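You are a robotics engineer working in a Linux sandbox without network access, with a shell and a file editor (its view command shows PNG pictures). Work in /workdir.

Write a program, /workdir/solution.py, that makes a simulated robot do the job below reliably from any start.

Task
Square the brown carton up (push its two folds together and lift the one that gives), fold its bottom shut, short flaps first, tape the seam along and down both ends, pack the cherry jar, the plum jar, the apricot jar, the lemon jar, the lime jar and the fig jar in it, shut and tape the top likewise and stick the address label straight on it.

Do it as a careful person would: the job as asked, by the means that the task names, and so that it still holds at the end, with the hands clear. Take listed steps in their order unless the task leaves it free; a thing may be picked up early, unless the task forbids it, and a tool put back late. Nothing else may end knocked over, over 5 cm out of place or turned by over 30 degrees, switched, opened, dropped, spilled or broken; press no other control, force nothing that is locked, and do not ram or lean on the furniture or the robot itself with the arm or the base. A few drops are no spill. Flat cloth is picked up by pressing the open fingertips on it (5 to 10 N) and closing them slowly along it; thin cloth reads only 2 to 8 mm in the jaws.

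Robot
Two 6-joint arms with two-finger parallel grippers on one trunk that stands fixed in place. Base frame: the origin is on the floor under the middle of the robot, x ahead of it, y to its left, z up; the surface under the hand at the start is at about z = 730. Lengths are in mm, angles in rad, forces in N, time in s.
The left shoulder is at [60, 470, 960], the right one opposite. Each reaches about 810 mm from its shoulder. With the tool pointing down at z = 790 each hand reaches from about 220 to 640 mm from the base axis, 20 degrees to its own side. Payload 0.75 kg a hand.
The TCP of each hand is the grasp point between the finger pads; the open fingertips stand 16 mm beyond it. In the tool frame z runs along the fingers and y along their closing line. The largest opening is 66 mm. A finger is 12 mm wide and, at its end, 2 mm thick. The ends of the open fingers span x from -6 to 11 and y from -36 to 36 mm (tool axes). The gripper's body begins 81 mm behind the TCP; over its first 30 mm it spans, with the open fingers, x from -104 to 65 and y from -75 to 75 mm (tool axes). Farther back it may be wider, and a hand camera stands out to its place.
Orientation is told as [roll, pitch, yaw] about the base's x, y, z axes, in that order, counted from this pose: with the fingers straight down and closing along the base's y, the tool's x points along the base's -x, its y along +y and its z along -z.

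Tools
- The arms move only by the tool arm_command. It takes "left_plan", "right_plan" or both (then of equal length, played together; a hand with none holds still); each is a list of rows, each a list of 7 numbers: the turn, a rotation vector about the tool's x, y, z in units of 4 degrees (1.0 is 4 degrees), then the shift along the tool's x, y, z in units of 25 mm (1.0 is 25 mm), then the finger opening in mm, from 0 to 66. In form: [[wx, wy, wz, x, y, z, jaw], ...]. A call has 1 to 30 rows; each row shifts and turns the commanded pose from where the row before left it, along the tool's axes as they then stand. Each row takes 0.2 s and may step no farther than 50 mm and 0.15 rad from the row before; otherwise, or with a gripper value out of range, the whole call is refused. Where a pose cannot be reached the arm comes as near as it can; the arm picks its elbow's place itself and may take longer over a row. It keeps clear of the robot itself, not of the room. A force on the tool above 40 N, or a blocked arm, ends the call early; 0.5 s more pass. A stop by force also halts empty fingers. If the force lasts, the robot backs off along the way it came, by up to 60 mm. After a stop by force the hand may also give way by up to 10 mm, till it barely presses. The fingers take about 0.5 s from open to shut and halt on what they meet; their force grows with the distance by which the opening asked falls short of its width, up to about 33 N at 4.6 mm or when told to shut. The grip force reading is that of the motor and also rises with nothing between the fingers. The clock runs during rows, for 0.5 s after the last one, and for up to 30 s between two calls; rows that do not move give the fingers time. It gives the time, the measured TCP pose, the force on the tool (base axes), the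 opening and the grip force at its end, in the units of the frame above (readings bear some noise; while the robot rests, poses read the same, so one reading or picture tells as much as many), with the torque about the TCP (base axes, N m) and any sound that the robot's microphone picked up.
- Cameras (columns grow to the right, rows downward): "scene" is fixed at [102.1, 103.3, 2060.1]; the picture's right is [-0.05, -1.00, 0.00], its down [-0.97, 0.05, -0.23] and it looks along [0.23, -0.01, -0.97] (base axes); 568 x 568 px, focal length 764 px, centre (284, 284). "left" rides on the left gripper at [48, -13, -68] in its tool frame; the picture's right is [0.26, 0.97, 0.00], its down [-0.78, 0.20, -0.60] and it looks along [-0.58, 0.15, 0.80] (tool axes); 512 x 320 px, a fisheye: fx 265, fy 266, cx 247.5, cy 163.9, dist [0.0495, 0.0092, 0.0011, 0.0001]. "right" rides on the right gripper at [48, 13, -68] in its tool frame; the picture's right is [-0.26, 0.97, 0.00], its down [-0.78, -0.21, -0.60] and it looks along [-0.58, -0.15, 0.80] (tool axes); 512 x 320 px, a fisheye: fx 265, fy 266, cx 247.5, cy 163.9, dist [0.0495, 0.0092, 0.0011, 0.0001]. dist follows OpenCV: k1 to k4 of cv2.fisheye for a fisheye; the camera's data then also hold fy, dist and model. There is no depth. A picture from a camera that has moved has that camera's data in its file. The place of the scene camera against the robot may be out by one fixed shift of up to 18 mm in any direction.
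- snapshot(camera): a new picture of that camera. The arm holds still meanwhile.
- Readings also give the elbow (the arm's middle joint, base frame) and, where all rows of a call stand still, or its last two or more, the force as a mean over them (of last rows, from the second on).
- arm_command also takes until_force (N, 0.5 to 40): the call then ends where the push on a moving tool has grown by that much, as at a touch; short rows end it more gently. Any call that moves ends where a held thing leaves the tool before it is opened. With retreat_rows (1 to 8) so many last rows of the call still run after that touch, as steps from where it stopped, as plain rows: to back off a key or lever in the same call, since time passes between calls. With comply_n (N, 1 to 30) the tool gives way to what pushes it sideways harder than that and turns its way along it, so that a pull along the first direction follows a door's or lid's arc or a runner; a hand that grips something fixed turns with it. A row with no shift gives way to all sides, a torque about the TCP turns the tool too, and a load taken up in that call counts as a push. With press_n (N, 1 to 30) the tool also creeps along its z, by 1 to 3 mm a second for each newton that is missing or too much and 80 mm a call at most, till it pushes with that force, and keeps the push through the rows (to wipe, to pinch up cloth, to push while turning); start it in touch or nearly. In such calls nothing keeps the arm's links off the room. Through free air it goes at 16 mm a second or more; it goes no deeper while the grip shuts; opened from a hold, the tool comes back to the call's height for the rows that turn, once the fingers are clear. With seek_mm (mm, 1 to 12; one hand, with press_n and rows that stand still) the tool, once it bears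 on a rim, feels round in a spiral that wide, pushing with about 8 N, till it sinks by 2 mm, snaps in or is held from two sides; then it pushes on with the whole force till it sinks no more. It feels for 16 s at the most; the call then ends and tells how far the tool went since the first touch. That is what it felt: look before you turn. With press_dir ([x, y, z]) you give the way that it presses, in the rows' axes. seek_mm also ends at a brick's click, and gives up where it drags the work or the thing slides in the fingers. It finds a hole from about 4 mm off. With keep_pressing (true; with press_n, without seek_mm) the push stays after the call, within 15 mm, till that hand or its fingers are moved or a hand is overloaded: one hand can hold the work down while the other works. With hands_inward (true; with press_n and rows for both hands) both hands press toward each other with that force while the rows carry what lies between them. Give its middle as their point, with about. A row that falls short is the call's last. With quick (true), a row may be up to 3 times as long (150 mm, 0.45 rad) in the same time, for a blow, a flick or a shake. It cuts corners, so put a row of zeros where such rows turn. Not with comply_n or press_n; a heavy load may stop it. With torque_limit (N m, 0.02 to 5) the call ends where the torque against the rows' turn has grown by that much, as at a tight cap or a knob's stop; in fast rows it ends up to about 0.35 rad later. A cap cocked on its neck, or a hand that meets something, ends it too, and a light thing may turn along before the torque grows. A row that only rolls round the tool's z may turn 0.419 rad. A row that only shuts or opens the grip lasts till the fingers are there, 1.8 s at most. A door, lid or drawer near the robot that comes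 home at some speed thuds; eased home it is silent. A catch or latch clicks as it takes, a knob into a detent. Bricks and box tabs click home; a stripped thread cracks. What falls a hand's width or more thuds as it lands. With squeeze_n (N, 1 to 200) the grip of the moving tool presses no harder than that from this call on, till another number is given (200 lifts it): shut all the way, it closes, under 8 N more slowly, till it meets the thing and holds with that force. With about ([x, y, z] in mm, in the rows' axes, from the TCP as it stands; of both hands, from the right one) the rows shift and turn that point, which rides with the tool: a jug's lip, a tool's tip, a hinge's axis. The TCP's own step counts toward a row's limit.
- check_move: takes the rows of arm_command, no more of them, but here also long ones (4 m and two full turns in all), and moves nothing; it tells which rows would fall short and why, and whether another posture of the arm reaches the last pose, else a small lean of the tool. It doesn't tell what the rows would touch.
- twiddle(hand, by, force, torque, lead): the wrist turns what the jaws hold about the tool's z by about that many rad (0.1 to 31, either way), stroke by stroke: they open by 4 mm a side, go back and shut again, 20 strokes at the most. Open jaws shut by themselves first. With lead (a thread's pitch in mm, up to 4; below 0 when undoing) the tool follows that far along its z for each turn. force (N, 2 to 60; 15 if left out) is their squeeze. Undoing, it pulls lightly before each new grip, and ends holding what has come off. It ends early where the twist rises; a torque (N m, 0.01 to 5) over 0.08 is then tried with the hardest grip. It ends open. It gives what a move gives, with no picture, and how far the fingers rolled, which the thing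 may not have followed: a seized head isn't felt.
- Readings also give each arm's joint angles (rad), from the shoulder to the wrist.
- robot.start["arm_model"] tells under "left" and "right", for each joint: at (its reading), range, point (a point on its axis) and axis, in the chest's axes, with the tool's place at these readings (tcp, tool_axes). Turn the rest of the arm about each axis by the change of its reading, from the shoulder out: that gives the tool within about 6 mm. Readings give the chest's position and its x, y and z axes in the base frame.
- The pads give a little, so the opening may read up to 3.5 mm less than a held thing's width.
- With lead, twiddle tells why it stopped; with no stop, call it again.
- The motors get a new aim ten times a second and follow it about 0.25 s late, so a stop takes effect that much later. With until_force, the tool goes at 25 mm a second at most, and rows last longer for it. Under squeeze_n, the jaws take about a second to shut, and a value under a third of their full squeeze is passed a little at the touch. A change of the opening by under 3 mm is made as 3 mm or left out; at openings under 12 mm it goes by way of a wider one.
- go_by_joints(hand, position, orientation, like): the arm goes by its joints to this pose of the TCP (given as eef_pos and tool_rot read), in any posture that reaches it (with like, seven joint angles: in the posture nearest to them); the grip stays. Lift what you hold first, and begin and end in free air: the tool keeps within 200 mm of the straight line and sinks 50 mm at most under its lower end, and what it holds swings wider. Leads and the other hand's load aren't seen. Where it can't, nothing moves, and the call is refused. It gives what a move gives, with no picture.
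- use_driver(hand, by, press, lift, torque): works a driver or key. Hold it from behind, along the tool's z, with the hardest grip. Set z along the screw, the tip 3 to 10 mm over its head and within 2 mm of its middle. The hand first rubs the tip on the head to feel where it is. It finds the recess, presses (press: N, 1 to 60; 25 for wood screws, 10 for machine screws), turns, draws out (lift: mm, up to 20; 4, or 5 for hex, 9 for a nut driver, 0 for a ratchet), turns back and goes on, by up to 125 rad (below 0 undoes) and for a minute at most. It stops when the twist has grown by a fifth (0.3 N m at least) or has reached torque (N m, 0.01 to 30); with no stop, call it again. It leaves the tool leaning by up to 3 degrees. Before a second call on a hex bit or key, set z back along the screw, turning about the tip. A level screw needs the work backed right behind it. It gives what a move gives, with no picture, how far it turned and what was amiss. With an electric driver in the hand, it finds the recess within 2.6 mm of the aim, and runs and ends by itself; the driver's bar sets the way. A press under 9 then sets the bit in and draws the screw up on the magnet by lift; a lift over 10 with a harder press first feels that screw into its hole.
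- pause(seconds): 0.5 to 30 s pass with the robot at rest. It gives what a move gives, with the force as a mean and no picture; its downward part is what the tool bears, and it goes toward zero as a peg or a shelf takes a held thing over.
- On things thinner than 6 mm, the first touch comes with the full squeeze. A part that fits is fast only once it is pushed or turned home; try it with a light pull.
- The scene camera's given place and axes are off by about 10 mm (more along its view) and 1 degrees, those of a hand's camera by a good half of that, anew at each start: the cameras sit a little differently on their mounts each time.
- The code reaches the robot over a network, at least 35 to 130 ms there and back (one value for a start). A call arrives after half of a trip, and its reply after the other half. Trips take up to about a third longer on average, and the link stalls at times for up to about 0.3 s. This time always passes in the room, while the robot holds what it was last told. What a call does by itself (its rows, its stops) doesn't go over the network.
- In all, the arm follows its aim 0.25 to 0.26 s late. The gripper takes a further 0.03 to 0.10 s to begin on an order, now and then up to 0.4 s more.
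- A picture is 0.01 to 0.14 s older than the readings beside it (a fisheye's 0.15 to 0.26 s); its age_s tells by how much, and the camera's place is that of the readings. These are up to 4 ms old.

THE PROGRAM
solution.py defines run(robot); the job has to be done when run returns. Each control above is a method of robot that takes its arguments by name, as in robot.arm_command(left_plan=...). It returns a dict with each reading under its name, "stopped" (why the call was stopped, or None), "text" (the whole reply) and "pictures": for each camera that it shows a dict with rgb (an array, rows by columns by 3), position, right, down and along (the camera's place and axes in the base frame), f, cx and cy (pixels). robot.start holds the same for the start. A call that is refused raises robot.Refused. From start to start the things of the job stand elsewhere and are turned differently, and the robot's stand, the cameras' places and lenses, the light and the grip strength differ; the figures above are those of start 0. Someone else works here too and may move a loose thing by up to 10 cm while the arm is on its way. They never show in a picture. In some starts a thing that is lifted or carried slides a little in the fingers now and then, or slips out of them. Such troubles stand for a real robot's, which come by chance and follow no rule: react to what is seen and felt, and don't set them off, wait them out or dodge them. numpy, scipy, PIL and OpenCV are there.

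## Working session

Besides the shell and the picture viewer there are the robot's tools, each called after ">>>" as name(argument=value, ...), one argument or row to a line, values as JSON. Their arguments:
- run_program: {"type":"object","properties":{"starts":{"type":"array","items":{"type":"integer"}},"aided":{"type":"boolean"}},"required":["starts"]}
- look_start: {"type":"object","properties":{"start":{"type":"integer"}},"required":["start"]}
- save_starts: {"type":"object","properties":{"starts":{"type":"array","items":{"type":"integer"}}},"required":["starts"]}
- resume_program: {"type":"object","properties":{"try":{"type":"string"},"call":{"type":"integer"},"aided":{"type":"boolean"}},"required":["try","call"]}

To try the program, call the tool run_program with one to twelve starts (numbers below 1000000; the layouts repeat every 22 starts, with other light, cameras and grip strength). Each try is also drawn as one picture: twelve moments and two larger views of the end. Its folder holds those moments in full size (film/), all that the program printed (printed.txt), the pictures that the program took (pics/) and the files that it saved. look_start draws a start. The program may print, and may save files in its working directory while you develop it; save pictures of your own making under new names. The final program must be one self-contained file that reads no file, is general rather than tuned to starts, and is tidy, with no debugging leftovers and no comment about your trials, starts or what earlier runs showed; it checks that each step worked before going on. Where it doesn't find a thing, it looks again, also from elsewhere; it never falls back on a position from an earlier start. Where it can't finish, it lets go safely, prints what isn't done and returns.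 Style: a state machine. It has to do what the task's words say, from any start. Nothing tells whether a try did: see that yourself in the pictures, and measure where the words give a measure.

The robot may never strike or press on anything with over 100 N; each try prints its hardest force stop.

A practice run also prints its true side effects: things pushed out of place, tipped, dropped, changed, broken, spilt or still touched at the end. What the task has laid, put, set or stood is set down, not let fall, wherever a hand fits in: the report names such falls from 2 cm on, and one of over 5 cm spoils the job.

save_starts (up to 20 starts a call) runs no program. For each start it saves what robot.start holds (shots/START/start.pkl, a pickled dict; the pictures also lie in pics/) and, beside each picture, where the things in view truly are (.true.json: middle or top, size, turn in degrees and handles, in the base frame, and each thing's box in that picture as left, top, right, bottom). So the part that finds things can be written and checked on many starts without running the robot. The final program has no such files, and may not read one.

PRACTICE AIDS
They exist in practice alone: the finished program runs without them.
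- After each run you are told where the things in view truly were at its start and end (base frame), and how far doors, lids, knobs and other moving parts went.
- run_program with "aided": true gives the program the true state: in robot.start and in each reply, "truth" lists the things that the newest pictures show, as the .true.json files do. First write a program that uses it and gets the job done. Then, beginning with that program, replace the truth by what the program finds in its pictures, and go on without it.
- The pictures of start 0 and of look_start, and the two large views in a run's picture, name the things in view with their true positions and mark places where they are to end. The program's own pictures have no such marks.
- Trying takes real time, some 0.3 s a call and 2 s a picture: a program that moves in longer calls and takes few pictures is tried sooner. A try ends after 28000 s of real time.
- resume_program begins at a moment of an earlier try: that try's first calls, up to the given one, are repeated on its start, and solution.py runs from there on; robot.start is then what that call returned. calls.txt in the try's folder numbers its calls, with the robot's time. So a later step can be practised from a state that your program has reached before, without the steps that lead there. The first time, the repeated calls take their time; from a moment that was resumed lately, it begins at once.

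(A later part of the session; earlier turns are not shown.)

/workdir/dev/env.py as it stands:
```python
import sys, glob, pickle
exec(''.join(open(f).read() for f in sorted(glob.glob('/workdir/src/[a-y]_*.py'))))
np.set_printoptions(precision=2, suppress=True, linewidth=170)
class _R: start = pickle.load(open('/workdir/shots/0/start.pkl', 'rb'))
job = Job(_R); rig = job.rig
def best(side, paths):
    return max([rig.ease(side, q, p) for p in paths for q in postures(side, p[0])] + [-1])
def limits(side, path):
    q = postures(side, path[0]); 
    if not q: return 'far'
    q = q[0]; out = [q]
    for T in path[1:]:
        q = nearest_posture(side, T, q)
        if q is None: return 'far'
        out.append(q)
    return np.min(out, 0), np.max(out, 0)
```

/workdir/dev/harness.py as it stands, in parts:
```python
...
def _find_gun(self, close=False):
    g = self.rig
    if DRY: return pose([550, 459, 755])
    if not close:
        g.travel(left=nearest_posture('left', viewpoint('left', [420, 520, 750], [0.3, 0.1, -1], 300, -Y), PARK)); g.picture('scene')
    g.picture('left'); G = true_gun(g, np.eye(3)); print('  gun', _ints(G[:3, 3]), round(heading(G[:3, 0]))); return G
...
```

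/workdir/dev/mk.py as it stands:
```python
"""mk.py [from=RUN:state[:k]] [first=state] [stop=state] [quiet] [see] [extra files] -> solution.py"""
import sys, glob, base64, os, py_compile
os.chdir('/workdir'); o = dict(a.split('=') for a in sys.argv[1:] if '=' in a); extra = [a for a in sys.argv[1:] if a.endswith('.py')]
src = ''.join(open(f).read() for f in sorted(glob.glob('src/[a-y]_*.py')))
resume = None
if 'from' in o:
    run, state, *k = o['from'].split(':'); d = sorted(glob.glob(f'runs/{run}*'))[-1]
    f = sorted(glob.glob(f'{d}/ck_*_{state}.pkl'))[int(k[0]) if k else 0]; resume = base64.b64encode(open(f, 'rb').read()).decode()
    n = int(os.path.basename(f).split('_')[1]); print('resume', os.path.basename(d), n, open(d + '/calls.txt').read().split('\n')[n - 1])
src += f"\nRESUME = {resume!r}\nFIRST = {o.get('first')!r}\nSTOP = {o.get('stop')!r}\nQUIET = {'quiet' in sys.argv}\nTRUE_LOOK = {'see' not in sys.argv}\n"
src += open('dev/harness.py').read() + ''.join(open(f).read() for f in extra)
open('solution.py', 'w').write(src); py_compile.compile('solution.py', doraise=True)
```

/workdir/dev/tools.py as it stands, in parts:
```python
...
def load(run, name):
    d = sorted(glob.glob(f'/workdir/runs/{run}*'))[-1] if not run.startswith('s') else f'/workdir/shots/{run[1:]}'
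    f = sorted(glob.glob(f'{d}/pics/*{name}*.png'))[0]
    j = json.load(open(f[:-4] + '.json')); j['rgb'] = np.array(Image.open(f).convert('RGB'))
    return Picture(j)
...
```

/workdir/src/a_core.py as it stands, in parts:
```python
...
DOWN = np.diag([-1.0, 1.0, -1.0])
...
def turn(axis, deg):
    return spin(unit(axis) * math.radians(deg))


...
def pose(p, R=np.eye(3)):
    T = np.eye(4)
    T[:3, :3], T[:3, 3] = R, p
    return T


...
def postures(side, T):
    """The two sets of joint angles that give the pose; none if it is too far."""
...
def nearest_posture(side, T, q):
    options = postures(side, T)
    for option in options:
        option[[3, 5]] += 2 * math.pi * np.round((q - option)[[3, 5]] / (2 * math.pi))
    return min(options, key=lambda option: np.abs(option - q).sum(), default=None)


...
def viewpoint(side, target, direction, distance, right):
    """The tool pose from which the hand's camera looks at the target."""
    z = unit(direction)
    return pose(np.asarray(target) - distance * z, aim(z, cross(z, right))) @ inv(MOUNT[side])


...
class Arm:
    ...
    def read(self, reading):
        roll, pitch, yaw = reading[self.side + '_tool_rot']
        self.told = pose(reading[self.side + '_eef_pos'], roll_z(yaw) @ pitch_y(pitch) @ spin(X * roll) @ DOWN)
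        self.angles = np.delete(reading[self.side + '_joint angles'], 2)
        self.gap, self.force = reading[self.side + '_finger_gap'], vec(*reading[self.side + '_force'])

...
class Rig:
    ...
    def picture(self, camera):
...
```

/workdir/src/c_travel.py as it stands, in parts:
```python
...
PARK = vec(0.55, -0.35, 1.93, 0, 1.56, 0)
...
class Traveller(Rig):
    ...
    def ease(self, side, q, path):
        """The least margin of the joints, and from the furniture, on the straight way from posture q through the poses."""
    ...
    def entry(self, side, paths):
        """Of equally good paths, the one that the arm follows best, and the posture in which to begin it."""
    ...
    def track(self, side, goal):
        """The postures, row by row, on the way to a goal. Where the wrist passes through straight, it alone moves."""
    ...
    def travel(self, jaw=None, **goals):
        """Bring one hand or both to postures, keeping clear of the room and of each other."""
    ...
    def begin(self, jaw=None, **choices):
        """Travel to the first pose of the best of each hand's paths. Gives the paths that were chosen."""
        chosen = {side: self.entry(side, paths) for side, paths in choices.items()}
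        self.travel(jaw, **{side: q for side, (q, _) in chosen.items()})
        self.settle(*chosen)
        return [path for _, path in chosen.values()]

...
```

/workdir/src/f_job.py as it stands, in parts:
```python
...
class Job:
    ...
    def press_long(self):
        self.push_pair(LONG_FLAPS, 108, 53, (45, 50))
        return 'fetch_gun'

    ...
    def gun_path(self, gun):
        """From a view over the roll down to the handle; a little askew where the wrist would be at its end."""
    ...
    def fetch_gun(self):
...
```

```bash
cd /workdir; cat > dev/s7.py <<'E'
exec(open('/workdir/dev/env.py').read())
v = nearest_posture('left', viewpoint('left', [420, 520, 750], [0.3, 0.1, -1], 300, -Y), PARK); print(v)
gun = pose([561, 459, 759], turn(Z, 4)); rig['left'].offset = np.radians([1.2, .3, .5, -4.5, .5, -5.5])
import pickle, types
M = types.ModuleType('sol'); sys.modules['sol'] = M; M.__dict__.update(globals())
j, st = pickle.load(open(glob.glob('/workdir/runs/057*/ck_*fetch_gun.pkl')[0], 'rb')); rig = j.rig; job = j; print(np.degrees(rig['left'].offset))
path = job.gun_path(gun); q, _ = rig.entry('left', [path]); print(q, [rig.ease('left', p, path) for p in postures('left', path[0])])
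rig['left'].goal = v
for t in rig.track('left', q): print(t)
E
python3 dev/s7.py; tail -4 runs/057*/calls.txt
```

```text
[-0.09 -0.56  2.73  2.94 -0.03 -0.17]
[-0.54 -0.29  0.46  0.64  0.2  -6.39]
[-0.04  0.29  1.71  0.    1.14 -3.04] [np.float64(0.12710680174178757), np.float64(-0.09879447035551658)]
[-0.09 -0.55  2.72  2.91 -0.12 -0.2 ]
[-0.09 -0.54  2.71  2.87 -0.22 -0.23]
[-0.09 -0.54  2.71  2.87 -0.1  -0.23]
[-0.09 -0.54  2.71  2.87  0.03 -0.23]
[-0.09 -0.54  2.71  2.87  0.15 -0.23]
[-0.09 -0.48  2.64  2.68  0.22 -0.42]
[-0.09 -0.43  2.58  2.49  0.28 -0.61]
[-0.08 -0.37  2.51  2.3   0.35 -0.8 ]
[-0.08 -0.31  2.44  2.11  0.41 -0.98]
[-0.07 -0.26  2.38  1.92  0.48 -1.17]
[-0.07 -0.2   2.31  1.72  0.55 -1.36]
[-0.07 -0.15  2.24  1.53  0.61 -1.54]
[-0.06 -0.09  2.17  1.34  0.68 -1.73]
[-0.06 -0.04  2.11  1.15  0.75 -1.92]
[-0.06  0.02  2.04  0.96  0.81 -2.1 ]
[-0.05  0.07  1.97  0.77  0.88 -2.29]
[-0.05  0.13  1.91  0.57  0.94 -2.48]
[-0.04  0.18  1.84  0.38  1.01 -2.66]
[-0.04  0.24  1.77  0.19  1.08 -2.85]
[-0.04  0.29  1.71  0.    1.14 -3.04]
152 286.5 s snapshot
153 293.2 s arm_command
154 295.9 s arm_command
155 296.0 s snapshot
```

```bash
cd /workdir; python3 - <<'E'
s=open('dev/harness.py').read()
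s=s.replace("g.travel(left=nearest_posture('left', viewpoint('left', [420, 520, 750], [0.3, 0.1, -1], 300, -Y), PARK)); g.picture('scene')","g.begin(56, left=[[pose([450, 520, 1000], turn(Z, 150) @ DOWN)]]); g.picture('scene')")
open('dev/harness.py','w').write(s)
s=open('src/f_job.py').read()
s=s.replace("LONG_FLAPS, 108, 53","LONG_FLAPS, 98, 51")
open('src/f_job.py','w').write(s)
E
python3 dev/mk.py from=057:fetch_gun
```

```text
resume 057_start0 152 152 286.5 s snapshot
```

>>> resume_program(
  try="057_start0",
  call=152,
  aided=true,
)

```text
start 0: the program ran to its end; ended at 338 s after 29 calls; force stops 0; side effects: pc carton front bottom is still touched; pc gun is still touched; pc carton back bottom is still touched; picture: runs/058_start0/film.png
truly, at the start (base frame, mm): cherry jar middle [352.0, -91.0, 753.0], turned 42.0 degrees; brown carton inside top [357.0, 255.0, 808.0], turned -90.0 degrees; plum jar middle [296.0, -181.0, 753.0], turned 144.0 degrees; apricot jar middle [512.0, -121.0, 753.0], turned -179.0 degrees; lemon jar middle [577.0, 97.0, 753.0], turned -28.0 degrees; lime jar middle [504.0, -38.0, 753.0], turned -81.0 degrees; fig jar middle [438.0, -191.0, 753.0], turned 176.0 degrees; address label middle [624.0, -114.0, 805.0], turned -76.0 degrees; brown carton back wall middle [406.0, 105.0, 741.0], turned to 178.0 degrees (shut 90.0, open 0.0); brown carton back bottom flap middle [312.0, 105.0, 741.0], turned to 0.0 degrees (shut 90.0, open 0.0); brown carton right wall middle [406.0, 75.0, 734.0], turned to 2.0 degrees (shut 90.0, open 0.0); brown carton right bottom flap middle [316.0, 75.0, 734.0], turned to -0.0 degrees (shut 90.0, open 0.0); brown carton back top flap middle [500.0, 105.0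, 741.0], turned to 0.0 degrees (shut 90.0, open 0.0); brown carton left wall middle [407.0, 285.0, 738.0], turned to 2.0 degrees (shut 90.0, open 0.0); brown carton front bottom flap middle [313.0, 255.0, 732.0], turned to 0.0 degrees (shut 90.0, open 0.0); brown carton left bottom flap middle [317.0, 285.0, 738.0], turned to 0.0 degrees (shut 90.0, open 0.0)
truly, at the end (base frame, mm): brown carton middle [311.0, 118.0, 861.0], turned -156.0 degrees; cherry jar middle [281.0, -117.0, 753.0], turned 42.0 degrees; brown carton inside top [342.0, 48.0, 911.0], turned -156.0 degrees; plum jar middle [296.0, -181.0, 753.0], turned 144.0 degrees; apricot jar middle [512.0, -121.0, 753.0], turned -179.0 degrees; lemon jar middle [577.0, 97.0, 753.0], turned -28.0 degrees; lime jar middle [504.0, -38.0, 753.0], turned -81.0 degrees; fig jar middle [438.0, -191.0, 753.0], turned 176.0 degrees; address label middle [624.0, -114.0, 805.0], turned -76.0 degrees; brown carton left bottom flap middle [405.0, 75.0, 913.0], turned to 90.0 degrees (shut 90.0, open 0.0); brown carton front bottom flap middle [327.0, 83.0, 917.0], turned to 90.3 degrees (shut 90.0, open 0.0); red tape gun middle [282.0, 26.0, 1038.0], turned 40.0 degrees; brown carton back bottom flap middle [357.0, 12.0, 919.0], turned to 87.5 degrees (shut 90.0, open 0.0); brown carton left wall middle [440.0, 90.0, 861.0], turned to 89.7 degrees (shut 90.0, open 0.0); brown carton right bottom flap middle [279.0, 20.0, 913.0], turned to 90.0 degrees (shut 90.0, open 0.0); brown carton left top flap middle [440.0, 90.0, 771.0], turned to -0.0 degrees (shut 90.0, open 0.0)
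truly, parts that move: brown carton back wall turns from 90 (shut) to 0 (open) degrees: 178 at the start, 89.8 to 178 on the way, 90.3 at the end; brown carton back bottom flap turns from 90 (shut) to 0 (open) degrees: 0 at the start, 0 to 90.3 on the way, 87.5 at the end; brown carton right wall turns from 90 (shut) to 0 (open) degrees: 2 at the start, 2 to 90.2 on the way, 89.7 at the end; brown carton right bottom flap turns from 90 (shut) to 0 (open) degrees: -0 at the start, -0 to 90 on the way, 90 at the end; brown carton back top flap turns from 90 (shut) to 0 (open) degrees: 0 at the start, 0 to 0.8 on the way, 0.6 at the end; brown carton left wall turns from 90 (shut) to 0 (open) degrees: 2 at the start, 2 to 89.7 on the way, 89.7 at the end; brown carton front bottom flap turns from 90 (shut) to 0 (open) degrees: 0 at the start, -1.3 to 90.3 on the way, 90.3 at the end; brown carton left bottom flap turns from 90 (shut) to 0 (open) degrees: 0 at the start, 0 to 90 on the way, 90 at the end
fetch_gun @152
  gun [561, 459, 759] 4
  gun [561, 459, 759] 4
  [316] pinched L e[-3,1,-2] 0d F[3,1,7] g22 S[341,55,23,0,87,51,87,53] t[0.0,0.0,917.03]
  grip [185, 36, 11] [-1, -6, 1]
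hold_shut @171
  [332] held L e[0,1,0] 0d F[2,0,-6] g22 R e[2,0,-3] 0d F[6,7,28] g30 S[344,52,24,0,90,90,90,88] t[0.0,0.0,916.92] roller[369,295,19] h174 ax[7,57]
  [332] look S[344,52,24,0,90,90,90,88] t[0.0,0.0,916.92]
tape @179
  note: ["left hand out of reach, approached as far as the arm can: row 22 (row 22: the arm can't take that pose from this posture; short by 5.0 mm and 0.035 ra"]
TROUBLE a move was cut short: out of reach [1246, 762, 1406, 757, 404]
  [338] at L e[0,1,0] 0d F[-2,2,-3] g22 R e[2,-1,-3] 1d F[3,5,28] g30 S[344,51,24,0,90,90,90,88] t[0.0,0.0,916.91] roller[76,22,69] h141 ax[1,20]
```

```bash
cd /workdir; ls; wc -l src/*.py dev/*.py
```

```text
__pycache__
dev
pics
runs
shots
solution.py
src
start0
v
   449 src/a_core.py
   183 src/b_jars.py
   142 src/c_travel.py
    49 src/d_carton.py
    11 src/e_gun.py
   441 src/f_job.py
    71 dev/box.py
    45 dev/calfit.py
     7 dev/crop.py
    23 dev/dbg.py
    45 dev/design.py
    39 dev/dry.py
    14 dev/dry_stubs.py
    20 dev/e1.py
    29 dev/e10.py
    16 dev/e11.py
    16 dev/e12.py
    31 dev/e13.py
    25 dev/e14.py
    15 dev/e15.py
    13 dev/e16.py
    22 dev/e17.py
    17 dev/e18.py
    26 dev/e19.py
    19 dev/e2.py
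    30 dev/e20.py
    33 dev/e21.py
    25 dev/e22.py
    16 dev/e23.py
    21 dev/e24.py
    22 dev/e25.py
    23 dev/e26.py
    19 dev/e3.py
    11 dev/e4.py
    18 dev/e5.py
    18 dev/e6.py
    16 dev/e7.py
     6 dev/e8.py
    24 dev/e9.py
    16 dev/env.py
    10 dev/f1.py
    26 dev/f2.py
    14 dev/fric.py
    29 dev/gun.py
   128 dev/harness.py
    21 dev/layouts.py
   179 dev/lib.py
    12 dev/mk.py
    27 dev/q1.py
     6 dev/q2.py
    25 dev/s1.py
    22 dev/s2.py
    15 dev/s3.py
    14 dev/s4.py
    11 dev/s5.py
    12 dev/s6.py
     9 dev/s7.py
    15 dev/sheet.py
    15 dev/stiff.py
    15 dev/t_cal.py
    11 dev/t_cal2.py
    15 dev/t_fing.py
    21 dev/t_lids.py
    21 dev/t_mod.py
    25 dev/tools.py
    15 dev/x1.py
  2779 total
```

```bash
cd /workdir; cat src/a_core.py src/c_travel.py
```

```text
"""Set up a flat carton, tape its bottom, pack six jars, tape its top and label it.

Lengths are in mm and in the base frame; poses are 4 x 4 matrices.
"""
import math

import cv2
import numpy as np
from scipy.optimize import least_squares

# ---------------------------------------------------------------- geometry

TABLE = 730.0
X, Y, Z = np.eye(3)
DOWN = np.diag([-1.0, 1.0, -1.0])
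SIDE = {'left': 1.0, 'right': -1.0}


def vec(*values):
    return np.array(values, float)


def unit(v):
    return np.asarray(v, float) / np.linalg.norm(v)


def cross(a, b):
    return vec(a[1] * b[2] - a[2] * b[1], a[2] * b[0] - a[0] * b[2], a[0] * b[1] - a[1] * b[0])


def sin(deg):
    return math.sin(math.radians(deg))


def cos(deg):
    return math.cos(math.radians(deg))


def wrap(deg, period=360.0):
    return (deg + period / 2) % period - period / 2


def heading(v):
    return math.degrees(math.atan2(v[1], v[0]))


def level(deg):
    return vec(cos(deg), sin(deg), 0)


def spin(w):
    """The rotation matrix of a rotation vector."""
    return cv2.Rodrigues(np.array(w, float))[0]


def turn(axis, deg):
    return spin(unit(axis) * math.radians(deg))


def rotvec(R):
    w = vec(R[2, 1] - R[1, 2], R[0, 2] - R[2, 0], R[1, 0] - R[0, 1]) / 2
    s, c = np.linalg.norm(w), (np.trace(R) - 1) / 2
    if s < 1e-6:
        return w if c > 0 else cv2.Rodrigues(np.array(R))[0].ravel()
    return w * math.atan2(s, c) / s


def pose(p, R=np.eye(3)):
    T = np.eye(4)
    T[:3, :3], T[:3, 3] = R, p
    return T


def inv(T):
    return pose(-T[:3, :3].T @ T[:3, 3], T[:3, :3].T)


def apply(T, p):
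    return np.asarray(p, float) @ T[:3, :3].T + T[:3, 3]


def shifted(T, d):
    return pose(T[:3, 3] + d, T[:3, :3])


def backed(T, mm):
    """The tool pose drawn back along its fingers."""
    return shifted(T, -mm * T[:3, 2])


def about(p, axis, deg):
    R = turn(axis, deg)
    return pose(np.asarray(p) - R @ p, R)


def aim(z, y):
    """Tool axes with the fingers along z, closing as nearly as may be along y."""
    z = unit(z)
    y = unit(np.asarray(y, float) - z * np.dot(y, z))
    return np.column_stack([cross(y, z), y, z])


def leaning(d, deg):
    """The direction that leans from straight down toward the level direction d."""
    return unit(d) * sin(deg) - Z * cos(deg)


def tip(p, R):
    """The tool pose that has its fingertips at p."""
    return pose(np.asarray(p, float) - 16 * R[:, 2], R)


def blend(A, B, t):
    return pose(A[:3, 3] + t * (B[:3, 3] - A[:3, 3]), A[:3, :3] @ spin(t * rotvec(A[:3, :3].T @ B[:3, :3])))


def apart(A, B):
    """Distance and angle (degrees) between two poses."""
    return np.linalg.norm(A[:3, 3] - B[:3, 3]), math.degrees(np.linalg.norm(rotvec(A[:3, :3].T @ B[:3, :3])))


def steps(A, B, mm, deg):
    distance, angle = apart(A, B)
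    return max(1, math.ceil(max(distance / mm, angle / deg) - 1e-6))


def between(A, B, n):
    return [blend(A, B, (i + 1) / n) for i in range(n)]


class Trouble(Exception):
    """A step did not work out."""


# ---------------------------------------------------------------- kinematics

RANGE = np.array([[-3.054, 3.054], [-1.815, 1.221], [0.035, 3.106], [-3.054, 3.054], [-1.832, 2.199], [-3.054, 3.054]])
UPPER_ARM, FOREARM, HAND, ELBOW_BEND = 305.94, 300.0, 200.0, 0.1974
PLAY = np.radians([0.22, 1.05, 0.52, 0.17, 0.26, 0.24])  # friction lets a joint trail its aim by this much
SAG = np.radians([0, 0.3, 0.1, 0, 0, 0])
STIFFNESS = vec(200, 185, 400, 65, 250, 30)  # N m / rad


def shoulder(side):
    return vec(60, 470 * SIDE[side], 960)


def roll_z(a):
    c, s = math.cos(a), math.sin(a)
    return np.array([[c, -s, 0], [s, c, 0], [0, 0, 1]])


def pitch_y(a):
    c, s = math.cos(a), math.sin(a)
    return np.array([[c, 0, s], [0, 1, 0], [-s, 0, c]])


def chain(side, q):
    """The tool pose, and a point and the direction of each joint's axis."""
    s, base = -SIDE[side], shoulder(side)
    waist = roll_z(s * q[0])
    elbow = base + waist @ pitch_y(q[1] + ELBOW_BEND)[:, 2] * UPPER_ARM
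    fore = waist @ pitch_y(q[1] + q[2]) @ roll_z(s * q[3])
    wrist = elbow + fore[:, 2] * FOREARM
    R = fore @ pitch_y(q[4]) @ roll_z(s * q[5])
    axes = [s * Z, waist[:, 1], waist[:, 1], s * fore[:, 2], fore[:, 1], s * R[:, 2]]
    return pose(wrist + R[:, 2] * HAND, R), np.array([base, base, elbow, wrist, wrist, wrist]), np.array(axes)


def forward(side, q):
    return chain(side, q)[0]


def jacobian(side, q):
    """How the TCP shifts (m) and turns with each joint."""
    T, points, axes = chain(side, q)
    return np.vstack([np.cross(axes, T[:3, 3] - points).T / 1000, axes.T])


def postures(side, T):
    """The two sets of joint angles that give the pose; none if it is too far."""
    s = -SIDE[side]
    w = T[:3, 3] - HAND * T[:3, 2] - shoulder(side)
    d = np.linalg.norm(w)
    if not 20 < d < UPPER_ARM + FOREARM - 0.01:
        return []
    waist = math.atan2(w[1], w[0])
    lift = math.atan2(math.hypot(w[0], w[1]), w[2]) - math.acos((UPPER_ARM ** 2 + d ** 2 - FOREARM ** 2) / (2 * UPPER_ARM * d))
    bend = math.pi - math.acos((UPPER_ARM ** 2 + FOREARM ** 2 - d ** 2) / (2 * UPPER_ARM * FOREARM))
    M = (roll_z(waist) @ pitch_y(lift + bend)).T @ T[:3, :3]
    return [vec(s * waist, lift - ELBOW_BEND, bend + ELBOW_BEND, s * math.atan2(k * M[1, 2], k * M[0, 2]),
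                k * math.acos(min(1, max(-1, M[2, 2]))), s * math.atan2(k * M[2, 1], -k * M[2, 0])) for k in (1, -1)]


def nearest_posture(side, T, q):
    options = postures(side, T)
    for option in options:
        option[[3, 5]] += 2 * math.pi * np.round((q - option)[[3, 5]] / (2 * math.pi))
    return min(options, key=lambda option: np.abs(option - q).sum(), default=None)


def margin(side, q):
    """Room (rad) to the joints' ends and, in like measure, before the left elbow swings out to the room's wall."""
    if q is None:
        return -1.0
    outward = -math.sin(q[0]) * math.sin(q[1] + ELBOW_BEND) * UPPER_ARM if side == 'left' and q[0] > 0 else 0
    return min(np.min(q - RANGE[:, 0]), np.min(RANGE[:, 1] - q), (60 - outward) / 100)


# ---------------------------------------------------------------- pictures

def _mount(position, right, down):
    z = unit(cross(right, down))
    return pose(position, aim(z, down))


MOUNT = {'left': _mount([47.6, -12.6, -67.3], [0.26, 0.97, 0], [-0.78, 0.2, -0.6]),
         'right': _mount([47.6, 12.6, -68.9], [-0.26, 0.97, 0], [-0.78, -0.21, -0.6])}


def viewpoint(side, target, direction, distance, right):
    """The tool pose from which the hand's camera looks at the target."""
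    z = unit(direction)
    return pose(np.asarray(target) - distance * z, aim(z, cross(z, right))) @ inv(MOUNT[side])


class Picture:
    def __init__(self, camera, data):
        self.camera, self.rgb = camera, np.ascontiguousarray(data['rgb'], np.uint8)
        self.fisheye = data.get('model') == 'fisheye'
        self.T = self.told = pose(data['position'], aim(data['along'], data['down']))
        self.focal, self.centre = vec(data['f'], data.get('fy', data['f'])), vec(data['cx'], data['cy'])
        self.dist = np.asarray(data.get('dist', [0] * 4), float)

    def bend(self, angle):
        k, a2 = self.dist, angle * angle
        return angle * (1 + a2 * (k[0] + a2 * (k[1] + a2 * (k[2] + a2 * k[3]))))

    def project(self, points, T=None):
        T = self.T if T is None else T
        p = (np.asarray(points, float) - T[:3, 3]) @ T[:3, :3]
        if not self.fisheye:
            return self.centre + self.focal * p[..., :2] / np.maximum(p[..., 2:], 1.0)
        r = np.maximum(np.hypot(p[..., 0], p[..., 1]), 1e-9)
        return self.centre + self.focal * p[..., :2] * (self.bend(np.arctan2(r, p[..., 2])) / r)[..., None]

    def ray(self, pixels):
        m = (np.asarray(pixels, float) - self.centre) / self.focal
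        depth = np.ones(m.shape[:-1])
        if self.fisheye:
            r = np.maximum(np.hypot(m[..., 0], m[..., 1]), 1e-9)
            angle = r
            for _ in range(8):
                angle = angle * r / self.bend(angle)
            m, depth = m * (np.sin(angle) / r)[..., None], np.cos(angle)
        d = np.concatenate([m, depth[..., None]], -1)
        return d / np.linalg.norm(d, axis=-1, keepdims=True) @ self.T[:3, :3].T

    def on_level(self, pixels, z):
        d, origin = self.ray(pixels), self.T[:3, 3]
        return origin + d * ((z - origin[2]) / d[..., 2])[..., None]

    def shows(self, pixels, border=2):
        return np.all((pixels >= border) & (pixels <= np.array(self.rgb.shape[1::-1]) - 1 - border), axis=-1)

    def sample(self, pixels, image=None):
        """The picture's values at a two-dimensional array of pixel places."""
        pixels = pixels.astype(np.float32)
        return cv2.remap(self.rgb if image is None else image, pixels[..., 0], pixels[..., 1], cv2.INTER_LINEAR,
                         borderMode=cv2.BORDER_REPLICATE)


# ---------------------------------------------------------------- the arms

class Arm:
    """What is known of one arm. Its angles are the true ones: the readings plus an offset."""

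    def __init__(self, side, reading):
        self.side, self.offset, self.mount = side, np.zeros(6), np.eye(4)
        self.jaw, self.push = reading[side + '_finger_gap'], np.zeros(3)
        self.read(reading)
        self.restart()

    def read(self, reading):
        roll, pitch, yaw = reading[self.side + '_tool_rot']
        self.told = pose(reading[self.side + '_eef_pos'], roll_z(yaw) @ pitch_y(pitch) @ spin(X * roll) @ DOWN)
        self.angles = np.delete(reading[self.side + '_joint angles'], 2)
        self.gap, self.force = reading[self.side + '_finger_gap'], vec(*reading[self.side + '_force'])

    def restart(self):
        """Take the present pose as the commanded one."""
        self.sent, self.goal = self.told, self.q
        self.way, self.trim, self.push = np.zeros(6), np.zeros(6), np.zeros(3)

    @property
    def q(self):
        return self.angles + self.offset

    @property
    def at(self):
        return self.corrected(self.told, self.angles)

    @property
    def aimed(self):
        return forward(self.side, self.goal)

    def corrected(self, told, angles):
        return told @ inv(forward(self.side, angles)) @ forward(self.side, angles + self.offset)

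    def note_way(self, change):
        self.way = np.clip(self.way + change / np.maximum(0.004, PLAY / 4), -1, 1)

    def command_for(self, q, push):
        """The pose to send so that the joints come to q and the TCP bears on something with the force push."""
        self.note_way(q - self.goal)
        self.goal = q
        strain = jacobian(self.side, q)[:3].T @ push / STIFFNESS
        return forward(self.side, q - self.offset + self.trim + PLAY * self.way - SAG + strain)


class Rig:
    """Moves the two arms to true poses, and takes pictures with true camera places."""

    def __init__(self, robot):
        self.robot, self.reading = robot, robot.start
        self.arms = {side: Arm(side, robot.start) for side in SIDE}
        self.scene_shift = np.eye(4)
        self.heard, self.still = set(), True

    def __getitem__(self, side):
        return self.arms[side]

    def call(self, name, **arguments):
        try:
            self.reading = getattr(self.robot, name)(**arguments)
        except self.robot.Refused as refusal:
            raise Trouble(f'{name} was refused: {refusal}') from refusal
        self.still = name == 'pause' or self.still and name == 'snapshot'
        if 'left_eef_pos' in self.reading:
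            for arm in self.arms.values():
                arm.read(self.reading)
        self.heard |= {sound for sound in ('rip', 'snap', 'thud') for line in self.reading['text'].split('\n')
                       if line.startswith('heard') and sound in line}
        return self.reading

    def picture(self, camera):
        if not self.still and camera != 'scene':
            self.call('pause', seconds=0.5)
        picture = Picture(camera, self.call('snapshot', camera=camera)['pictures'][camera])
        picture.angles = None if camera == 'scene' else self[camera].angles
        picture.hand = None if camera == 'scene' else self[camera].told
        self.place(picture)
        return picture

    def place(self, picture):
        if picture.camera == 'scene':
            picture.T = picture.told @ self.scene_shift
        else:
            arm = self[picture.camera]
            picture.T = forward(arm.side, picture.angles + arm.offset) @ MOUNT[arm.side] @ arm.mount

    def move(self, mm=40.0, deg=7.0, jaw=None, push=None, hold=0, **paths):
        """Take one hand or both in straight lines through poses, at mm and deg a row at the most."""
        paths = {side: [path] if isinstance(path, np.ndarray) else list(path) for side, path in paths.items()}
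        legs = max(map(len, paths.values()))
        poses = {side: [self[side].aimed] for side in paths}
        for leg in range(legs):
            ends = {side: path[min(leg, len(path) - 1)] for side, path in paths.items()}
            n = max(steps(poses[side][-1], ends[side], mm, deg) for side in paths)
            for side in paths:
                poses[side] += between(poses[side][-1], ends[side], n)
        tracks = {}
        for side in paths:
            tracks[side] = [self[side].goal]
            for T in poses[side][1:]:
                q = nearest_posture(side, T, tracks[side][-1])
                if q is None or margin(side, q - self[side].offset) < 0.02:
                    raise Trouble(f'the {side} hand cannot reach {np.round(T[:3, 3])}')
                tracks[side].append(q)
        self.play({side: track[1:] for side, track in tracks.items()}, jaw, push, hold)

    def play(self, tracks, jaw=None, push=None, hold=0):
        """Send equally long lists of postures; the push changes evenly on the way."""
        poses = {side: [self[side].sent] for side in tracks}
        pushes = {side: (self[side].push, self.pick(push, side, self[side].push)) for side in tracks}
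        count = len(next(iter(tracks.values())))
        for i in range(count):
            ends = {side: self[side].command_for(tracks[side][i], old + (new - old) * (i + 1) / count)
                    for side, (old, new) in pushes.items()}
            n = max(steps(poses[side][-1], ends[side], 49, 8.5) for side in tracks)
            for side in tracks:
                poses[side] += between(poses[side][-1], ends[side], n)
        rows = {}
        for side, P in poses.items():
            arm = self[side]
            arm.sent, arm.push, arm.jaw = P[-1], pushes[side][1], self.pick(jaw, side, arm.jaw)
            shifts = [inv(A) @ B for A, B in zip(P, P[1:])] + [np.eye(4)] * hold
            rows[side] = [[*(np.degrees(rotvec(D[:3, :3])) / 4).tolist(), *(D[:3, 3] / 25).tolist(), float(arm.jaw)] for D in shifts]
        for first in range(0, len(next(iter(rows.values()))), 30):
            reply = self.call('arm_command', **{side + '_plan': plan[first:first + 30] for side, plan in rows.items()})
            if reply['stopped'] or 'short by' in reply['text']:
                for side in tracks:
                    self[side].restart()
                raise Trouble(f"a move was cut short: {reply['stopped'] or 'out of reach'}")

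    @staticmethod
    def pick(value, side, default):
        value = value.get(side) if isinstance(value, dict) else value
        return default if value is None else value

    def grip(self, side, jaw, hold=0):
        self.play({side: [self[side].goal]}, jaw, None, hold)

    def settle(self, *sides, within=1.5):
        """In free air, trim the commands till the hands are where they are meant to be."""
        for _ in range(3):
            off = [side for side in sides if apart(self[side].at, self[side].aimed)[0] > within]
            if not off:
                return
            for side in off:
                arm = self[side]
                error = arm.goal - arm.q
                error = np.linalg.lstsq(jacobian(side, arm.q), jacobian(side, arm.q) @ error, rcond=0.01)[0]
                error[np.abs(error) < 0.0015] = 0
                arm.trim = arm.trim + error
                arm.way = np.where(error == 0, arm.way, np.sign(error))
            self.play({side: [self[side].goal] for side in off})

    def touch_down(self, *sides, reach=7):
        """Creep on downward, in steps, till each hand sinks no more. Gives how far below its present aim each one rests."""
        start, met = {side: self[side].aimed[2, 3] for side in sides}, {}
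        for _ in range(reach):
            before = {side: self[side].at[2, 3] for side in sides if side not in met}
            self.move(**{side: shifted(self[side].aimed, -3 * Z) for side in before}, hold=1)
            for side, height in before.items():
                now = self[side].at[2, 3]
                if height - now < 1.2 and now - self[side].aimed[2, 3] > 2:
                    met[side] = start[side] - now
            if len(met) == len(sides):
                return [met[side] for side in sides]
        raise Trouble('nothing was felt under the hand')

    def go_by_joints(self, side, q):
        arm = self[side]
        T = forward(side, q - arm.offset)
        R = T[:3, :3] @ DOWN
        self.call('go_by_joints', hand=side, position=T[:3, 3].tolist(), like=np.insert(q - arm.offset, 2, 0).tolist(),
                  orientation=[math.atan2(R[2, 1], R[2, 2]), -math.asin(np.clip(R[2, 0], -1, 1)), math.atan2(R[1, 0], R[0, 0])])
        arm.restart()


# ---------------------------------------------------------------- travel through free air

PARK = vec(0.55, -0.35, 1.93, 0, 1.56, 0)
# Balls that cover a hand: x, y, z in tool axes, and the radius.
HAND_BALLS = np.array([[2, -34, 8, 9], [2, 34, 8, 9], [-6, -42, -35, 20], [-6, 42, -35, 20], [-8, -58, -92, 22], [-8, 58, -92, 22],
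                       [-8, 0, -105, 36], [47, 0, -84, 22], [-80, 0, -100, 30], [0, 0, -155, 45], [0, 0, -205, 45]], float)


class Block:
    """A box-shaped obstacle: its pose and its half sizes."""

    def __init__(self, T, half):
        self.into, self.half = inv(T), np.asarray(half, float)

    def distance(self, points):
        out = np.abs(apply(self.into, points)) - self.half
        return np.linalg.norm(np.maximum(out, 0), axis=-1) + np.minimum(out.max(-1), 0)


ROOM = [Block(pose([500, 0, 640]), [900, 900, 140]),  # the table and the low things on it
        Block(pose([0, 0, 740]), [172, 900, 98]),  # the robot's stand
        Block(pose([790, 350, 800], turn(Y, 35)), [70, 330, 250])]  # the leaflet


def arm_balls(side, q, load=()):
    T, joints, _ = chain(side, q)
    balls = np.vstack([HAND_BALLS, *load])
    forearm = np.linspace(joints[2], joints[3], 4, endpoint=False)
    return np.vstack([apply(T, balls[:, :3]), forearm]), np.append(balls[:, 3], [42] * 4)


def other(side):
    return 'right' if side == 'left' else 'left'


class Traveller(Rig):
    """A rig that finds its own way between the places where it works."""

    def __init__(self, robot):
        super().__init__(robot)
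        self.blocks, self.loads = {}, {side: () for side in SIDE}

    def clearance(self, side, q, beside=None):
        points, radii = arm_balls(side, q, self.loads[side])
        room = min(np.min(block.distance(points) - radii) for block in [*ROOM, *self.blocks.values()])
        theirs, sizes = arm_balls(other(side), self[other(side)].goal if beside is None else beside, self.loads[other(side)])
        return min(room, np.min(np.linalg.norm(points[:, None] - theirs, axis=-1) - radii[:, None] - sizes))

    def ease(self, side, q, path):
        """The least margin of the joints, and from the furniture, on the straight way from posture q through the poses."""
        worst = 0.35
        for A, B in zip(path[:1] + path, path):
            for T in between(A, B, steps(A, B, 40, 8)):
                last, q = q, nearest_posture(side, T, q)
                if q is None:
                    return -1.0
                points, radii = arm_balls(side, q, self.loads[side])
                room = min(np.min(block.distance(points) - radii) for block in ROOM[1:])
                worst = min(worst, margin(side, q - self[side].offset), 0.9 - np.abs(q - last).max(), 0.1 + room / 100)
        return worst

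    def can(self, side, paths, least=0.25):
        return any(self.ease(side, q, path) > least for path in paths for q in postures(side, path[0])[:1])

    def entry(self, side, paths):
        """Of equally good paths, the one that the arm follows best, and the posture in which to begin it."""
        options = []
        for path in paths:
            for q in postures(side, path[0]):
                room = self.ease(side, q, path)
                if room > 0.04:
                    flipped = q[4] < 0.15
                    options.append((room * 8 - np.abs(q - PARK)[3:].sum() / 3 - 2 * flipped, q, path))
        if not options:
            raise Trouble(f'the {side} hand has no way to work at {np.round(paths[0][0][:3, 3])}')
        return max(options, key=lambda option: option[0])[1:]

    def raised(self, side, q, height):
        """Postures that have the tool of posture q higher up."""
        T = forward(side, q)
        options = [nearest_posture(side, shifted(T, (max(height - T[2, 3], 0)) * Z + toward), q)
                   for toward in (0 * Z, 70 * unit((shoulder(side) - T[:3, 3]) * (1, 1, 0)))]
        return [option for option in options if margin(side, option) > 0.08 and option[4] * q[4] > 0][:1]

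    def route(self, side, q):
        start = self[side].goal
        routes = [[q]]
        for height in (940, 1040, 1120):
            up, down = self.raised(side, start, height), self.raised(side, q, height)
            routes += [down + [q], up + [q], up + down + [q], up + [PARK] + down + [q]]
        floor = min(20, self.clearance(side, start) - 2, self.clearance(side, q) - 2)

        def cost(stops):
            legs = list(zip([start] + stops, stops))
            room = min(self.clearance(side, p) for a, b in legs for p in np.linspace(a, b, 11))
            return max(floor - room, 0) + sum(np.max(np.abs(b - a) * (2, 2, 2, 1, 1, 1)) + 0.1 for a, b in legs)

        return min(routes, key=cost)

    def track(self, side, goal):
        """The postures, row by row, on the way to a goal. Where the wrist passes through straight, it alone moves."""
        track, pace = [self[side].goal], 0.65 if len(self.loads[side]) else 1.0
        for stop in self.route(side, goal):
            start, stops = track[-1], [stop]
            if start[4] * stop[4] < 0:
                straight, bend = start + (stop - start) * start[4] / (start[4] - stop[4]), np.eye(6)[4] * np.sign(stop[4])
                stops = [straight - 0.22 * bend, straight + 0.15 * bend, stop]
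            for q in stops:
                n = max(steps(forward(side, track[-1]), forward(side, q), 42 * pace, 7.5 * pace), math.ceil(np.abs(q - track[-1]).max() / 0.2))
                track += list(np.linspace(track[-1], q, n + 1)[1:])
        return track[1:]

    def travel(self, jaw=None, **goals):
        """Bring one hand or both to postures, keeping clear of the room and of each other."""
        if len(goals) == 2:
            tracks = {side: self.track(side, q) for side, q in goals.items()}
            n = max(map(len, tracks.values()))
            tracks = {side: track + track[-1:] * (n - len(track)) for side, track in tracks.items()}
            apiece = min(self.clearance(side, q, PARK) for side in tracks for q in tracks[side])
            if min(self.clearance('left', a, b) for a, b in zip(tracks['left'], tracks['right'])) > min(15, apiece - 1):
                return self.play(tracks, jaw, np.zeros(3))
        for side, q in goals.items():
            self.play({side: self.track(side, q)}, jaw, np.zeros(3))

    def begin(self, jaw=None, **choices):
        """Travel to the first pose of the best of each hand's paths. Gives the paths that were chosen."""
        chosen = {side: self.entry(side, paths) for side, paths in choices.items()}
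        self.travel(jaw, **{side: q for side, (q, _) in chosen.items()})
        self.settle(*chosen)
        return [path for _, path in chosen.values()]

    def park(self, *sides):
        sides = [side for side in sides or SIDE if np.abs(self[side].goal - PARK).max() > 0.05]
        if sides:
            self.travel(**{side: PARK for side in sides})


def either_roll(path):
    """A path, and the same with the fingers changing places."""
    return [list(path), [T @ pose(0 * Z, turn(Z, 180)) for T in path]]
```

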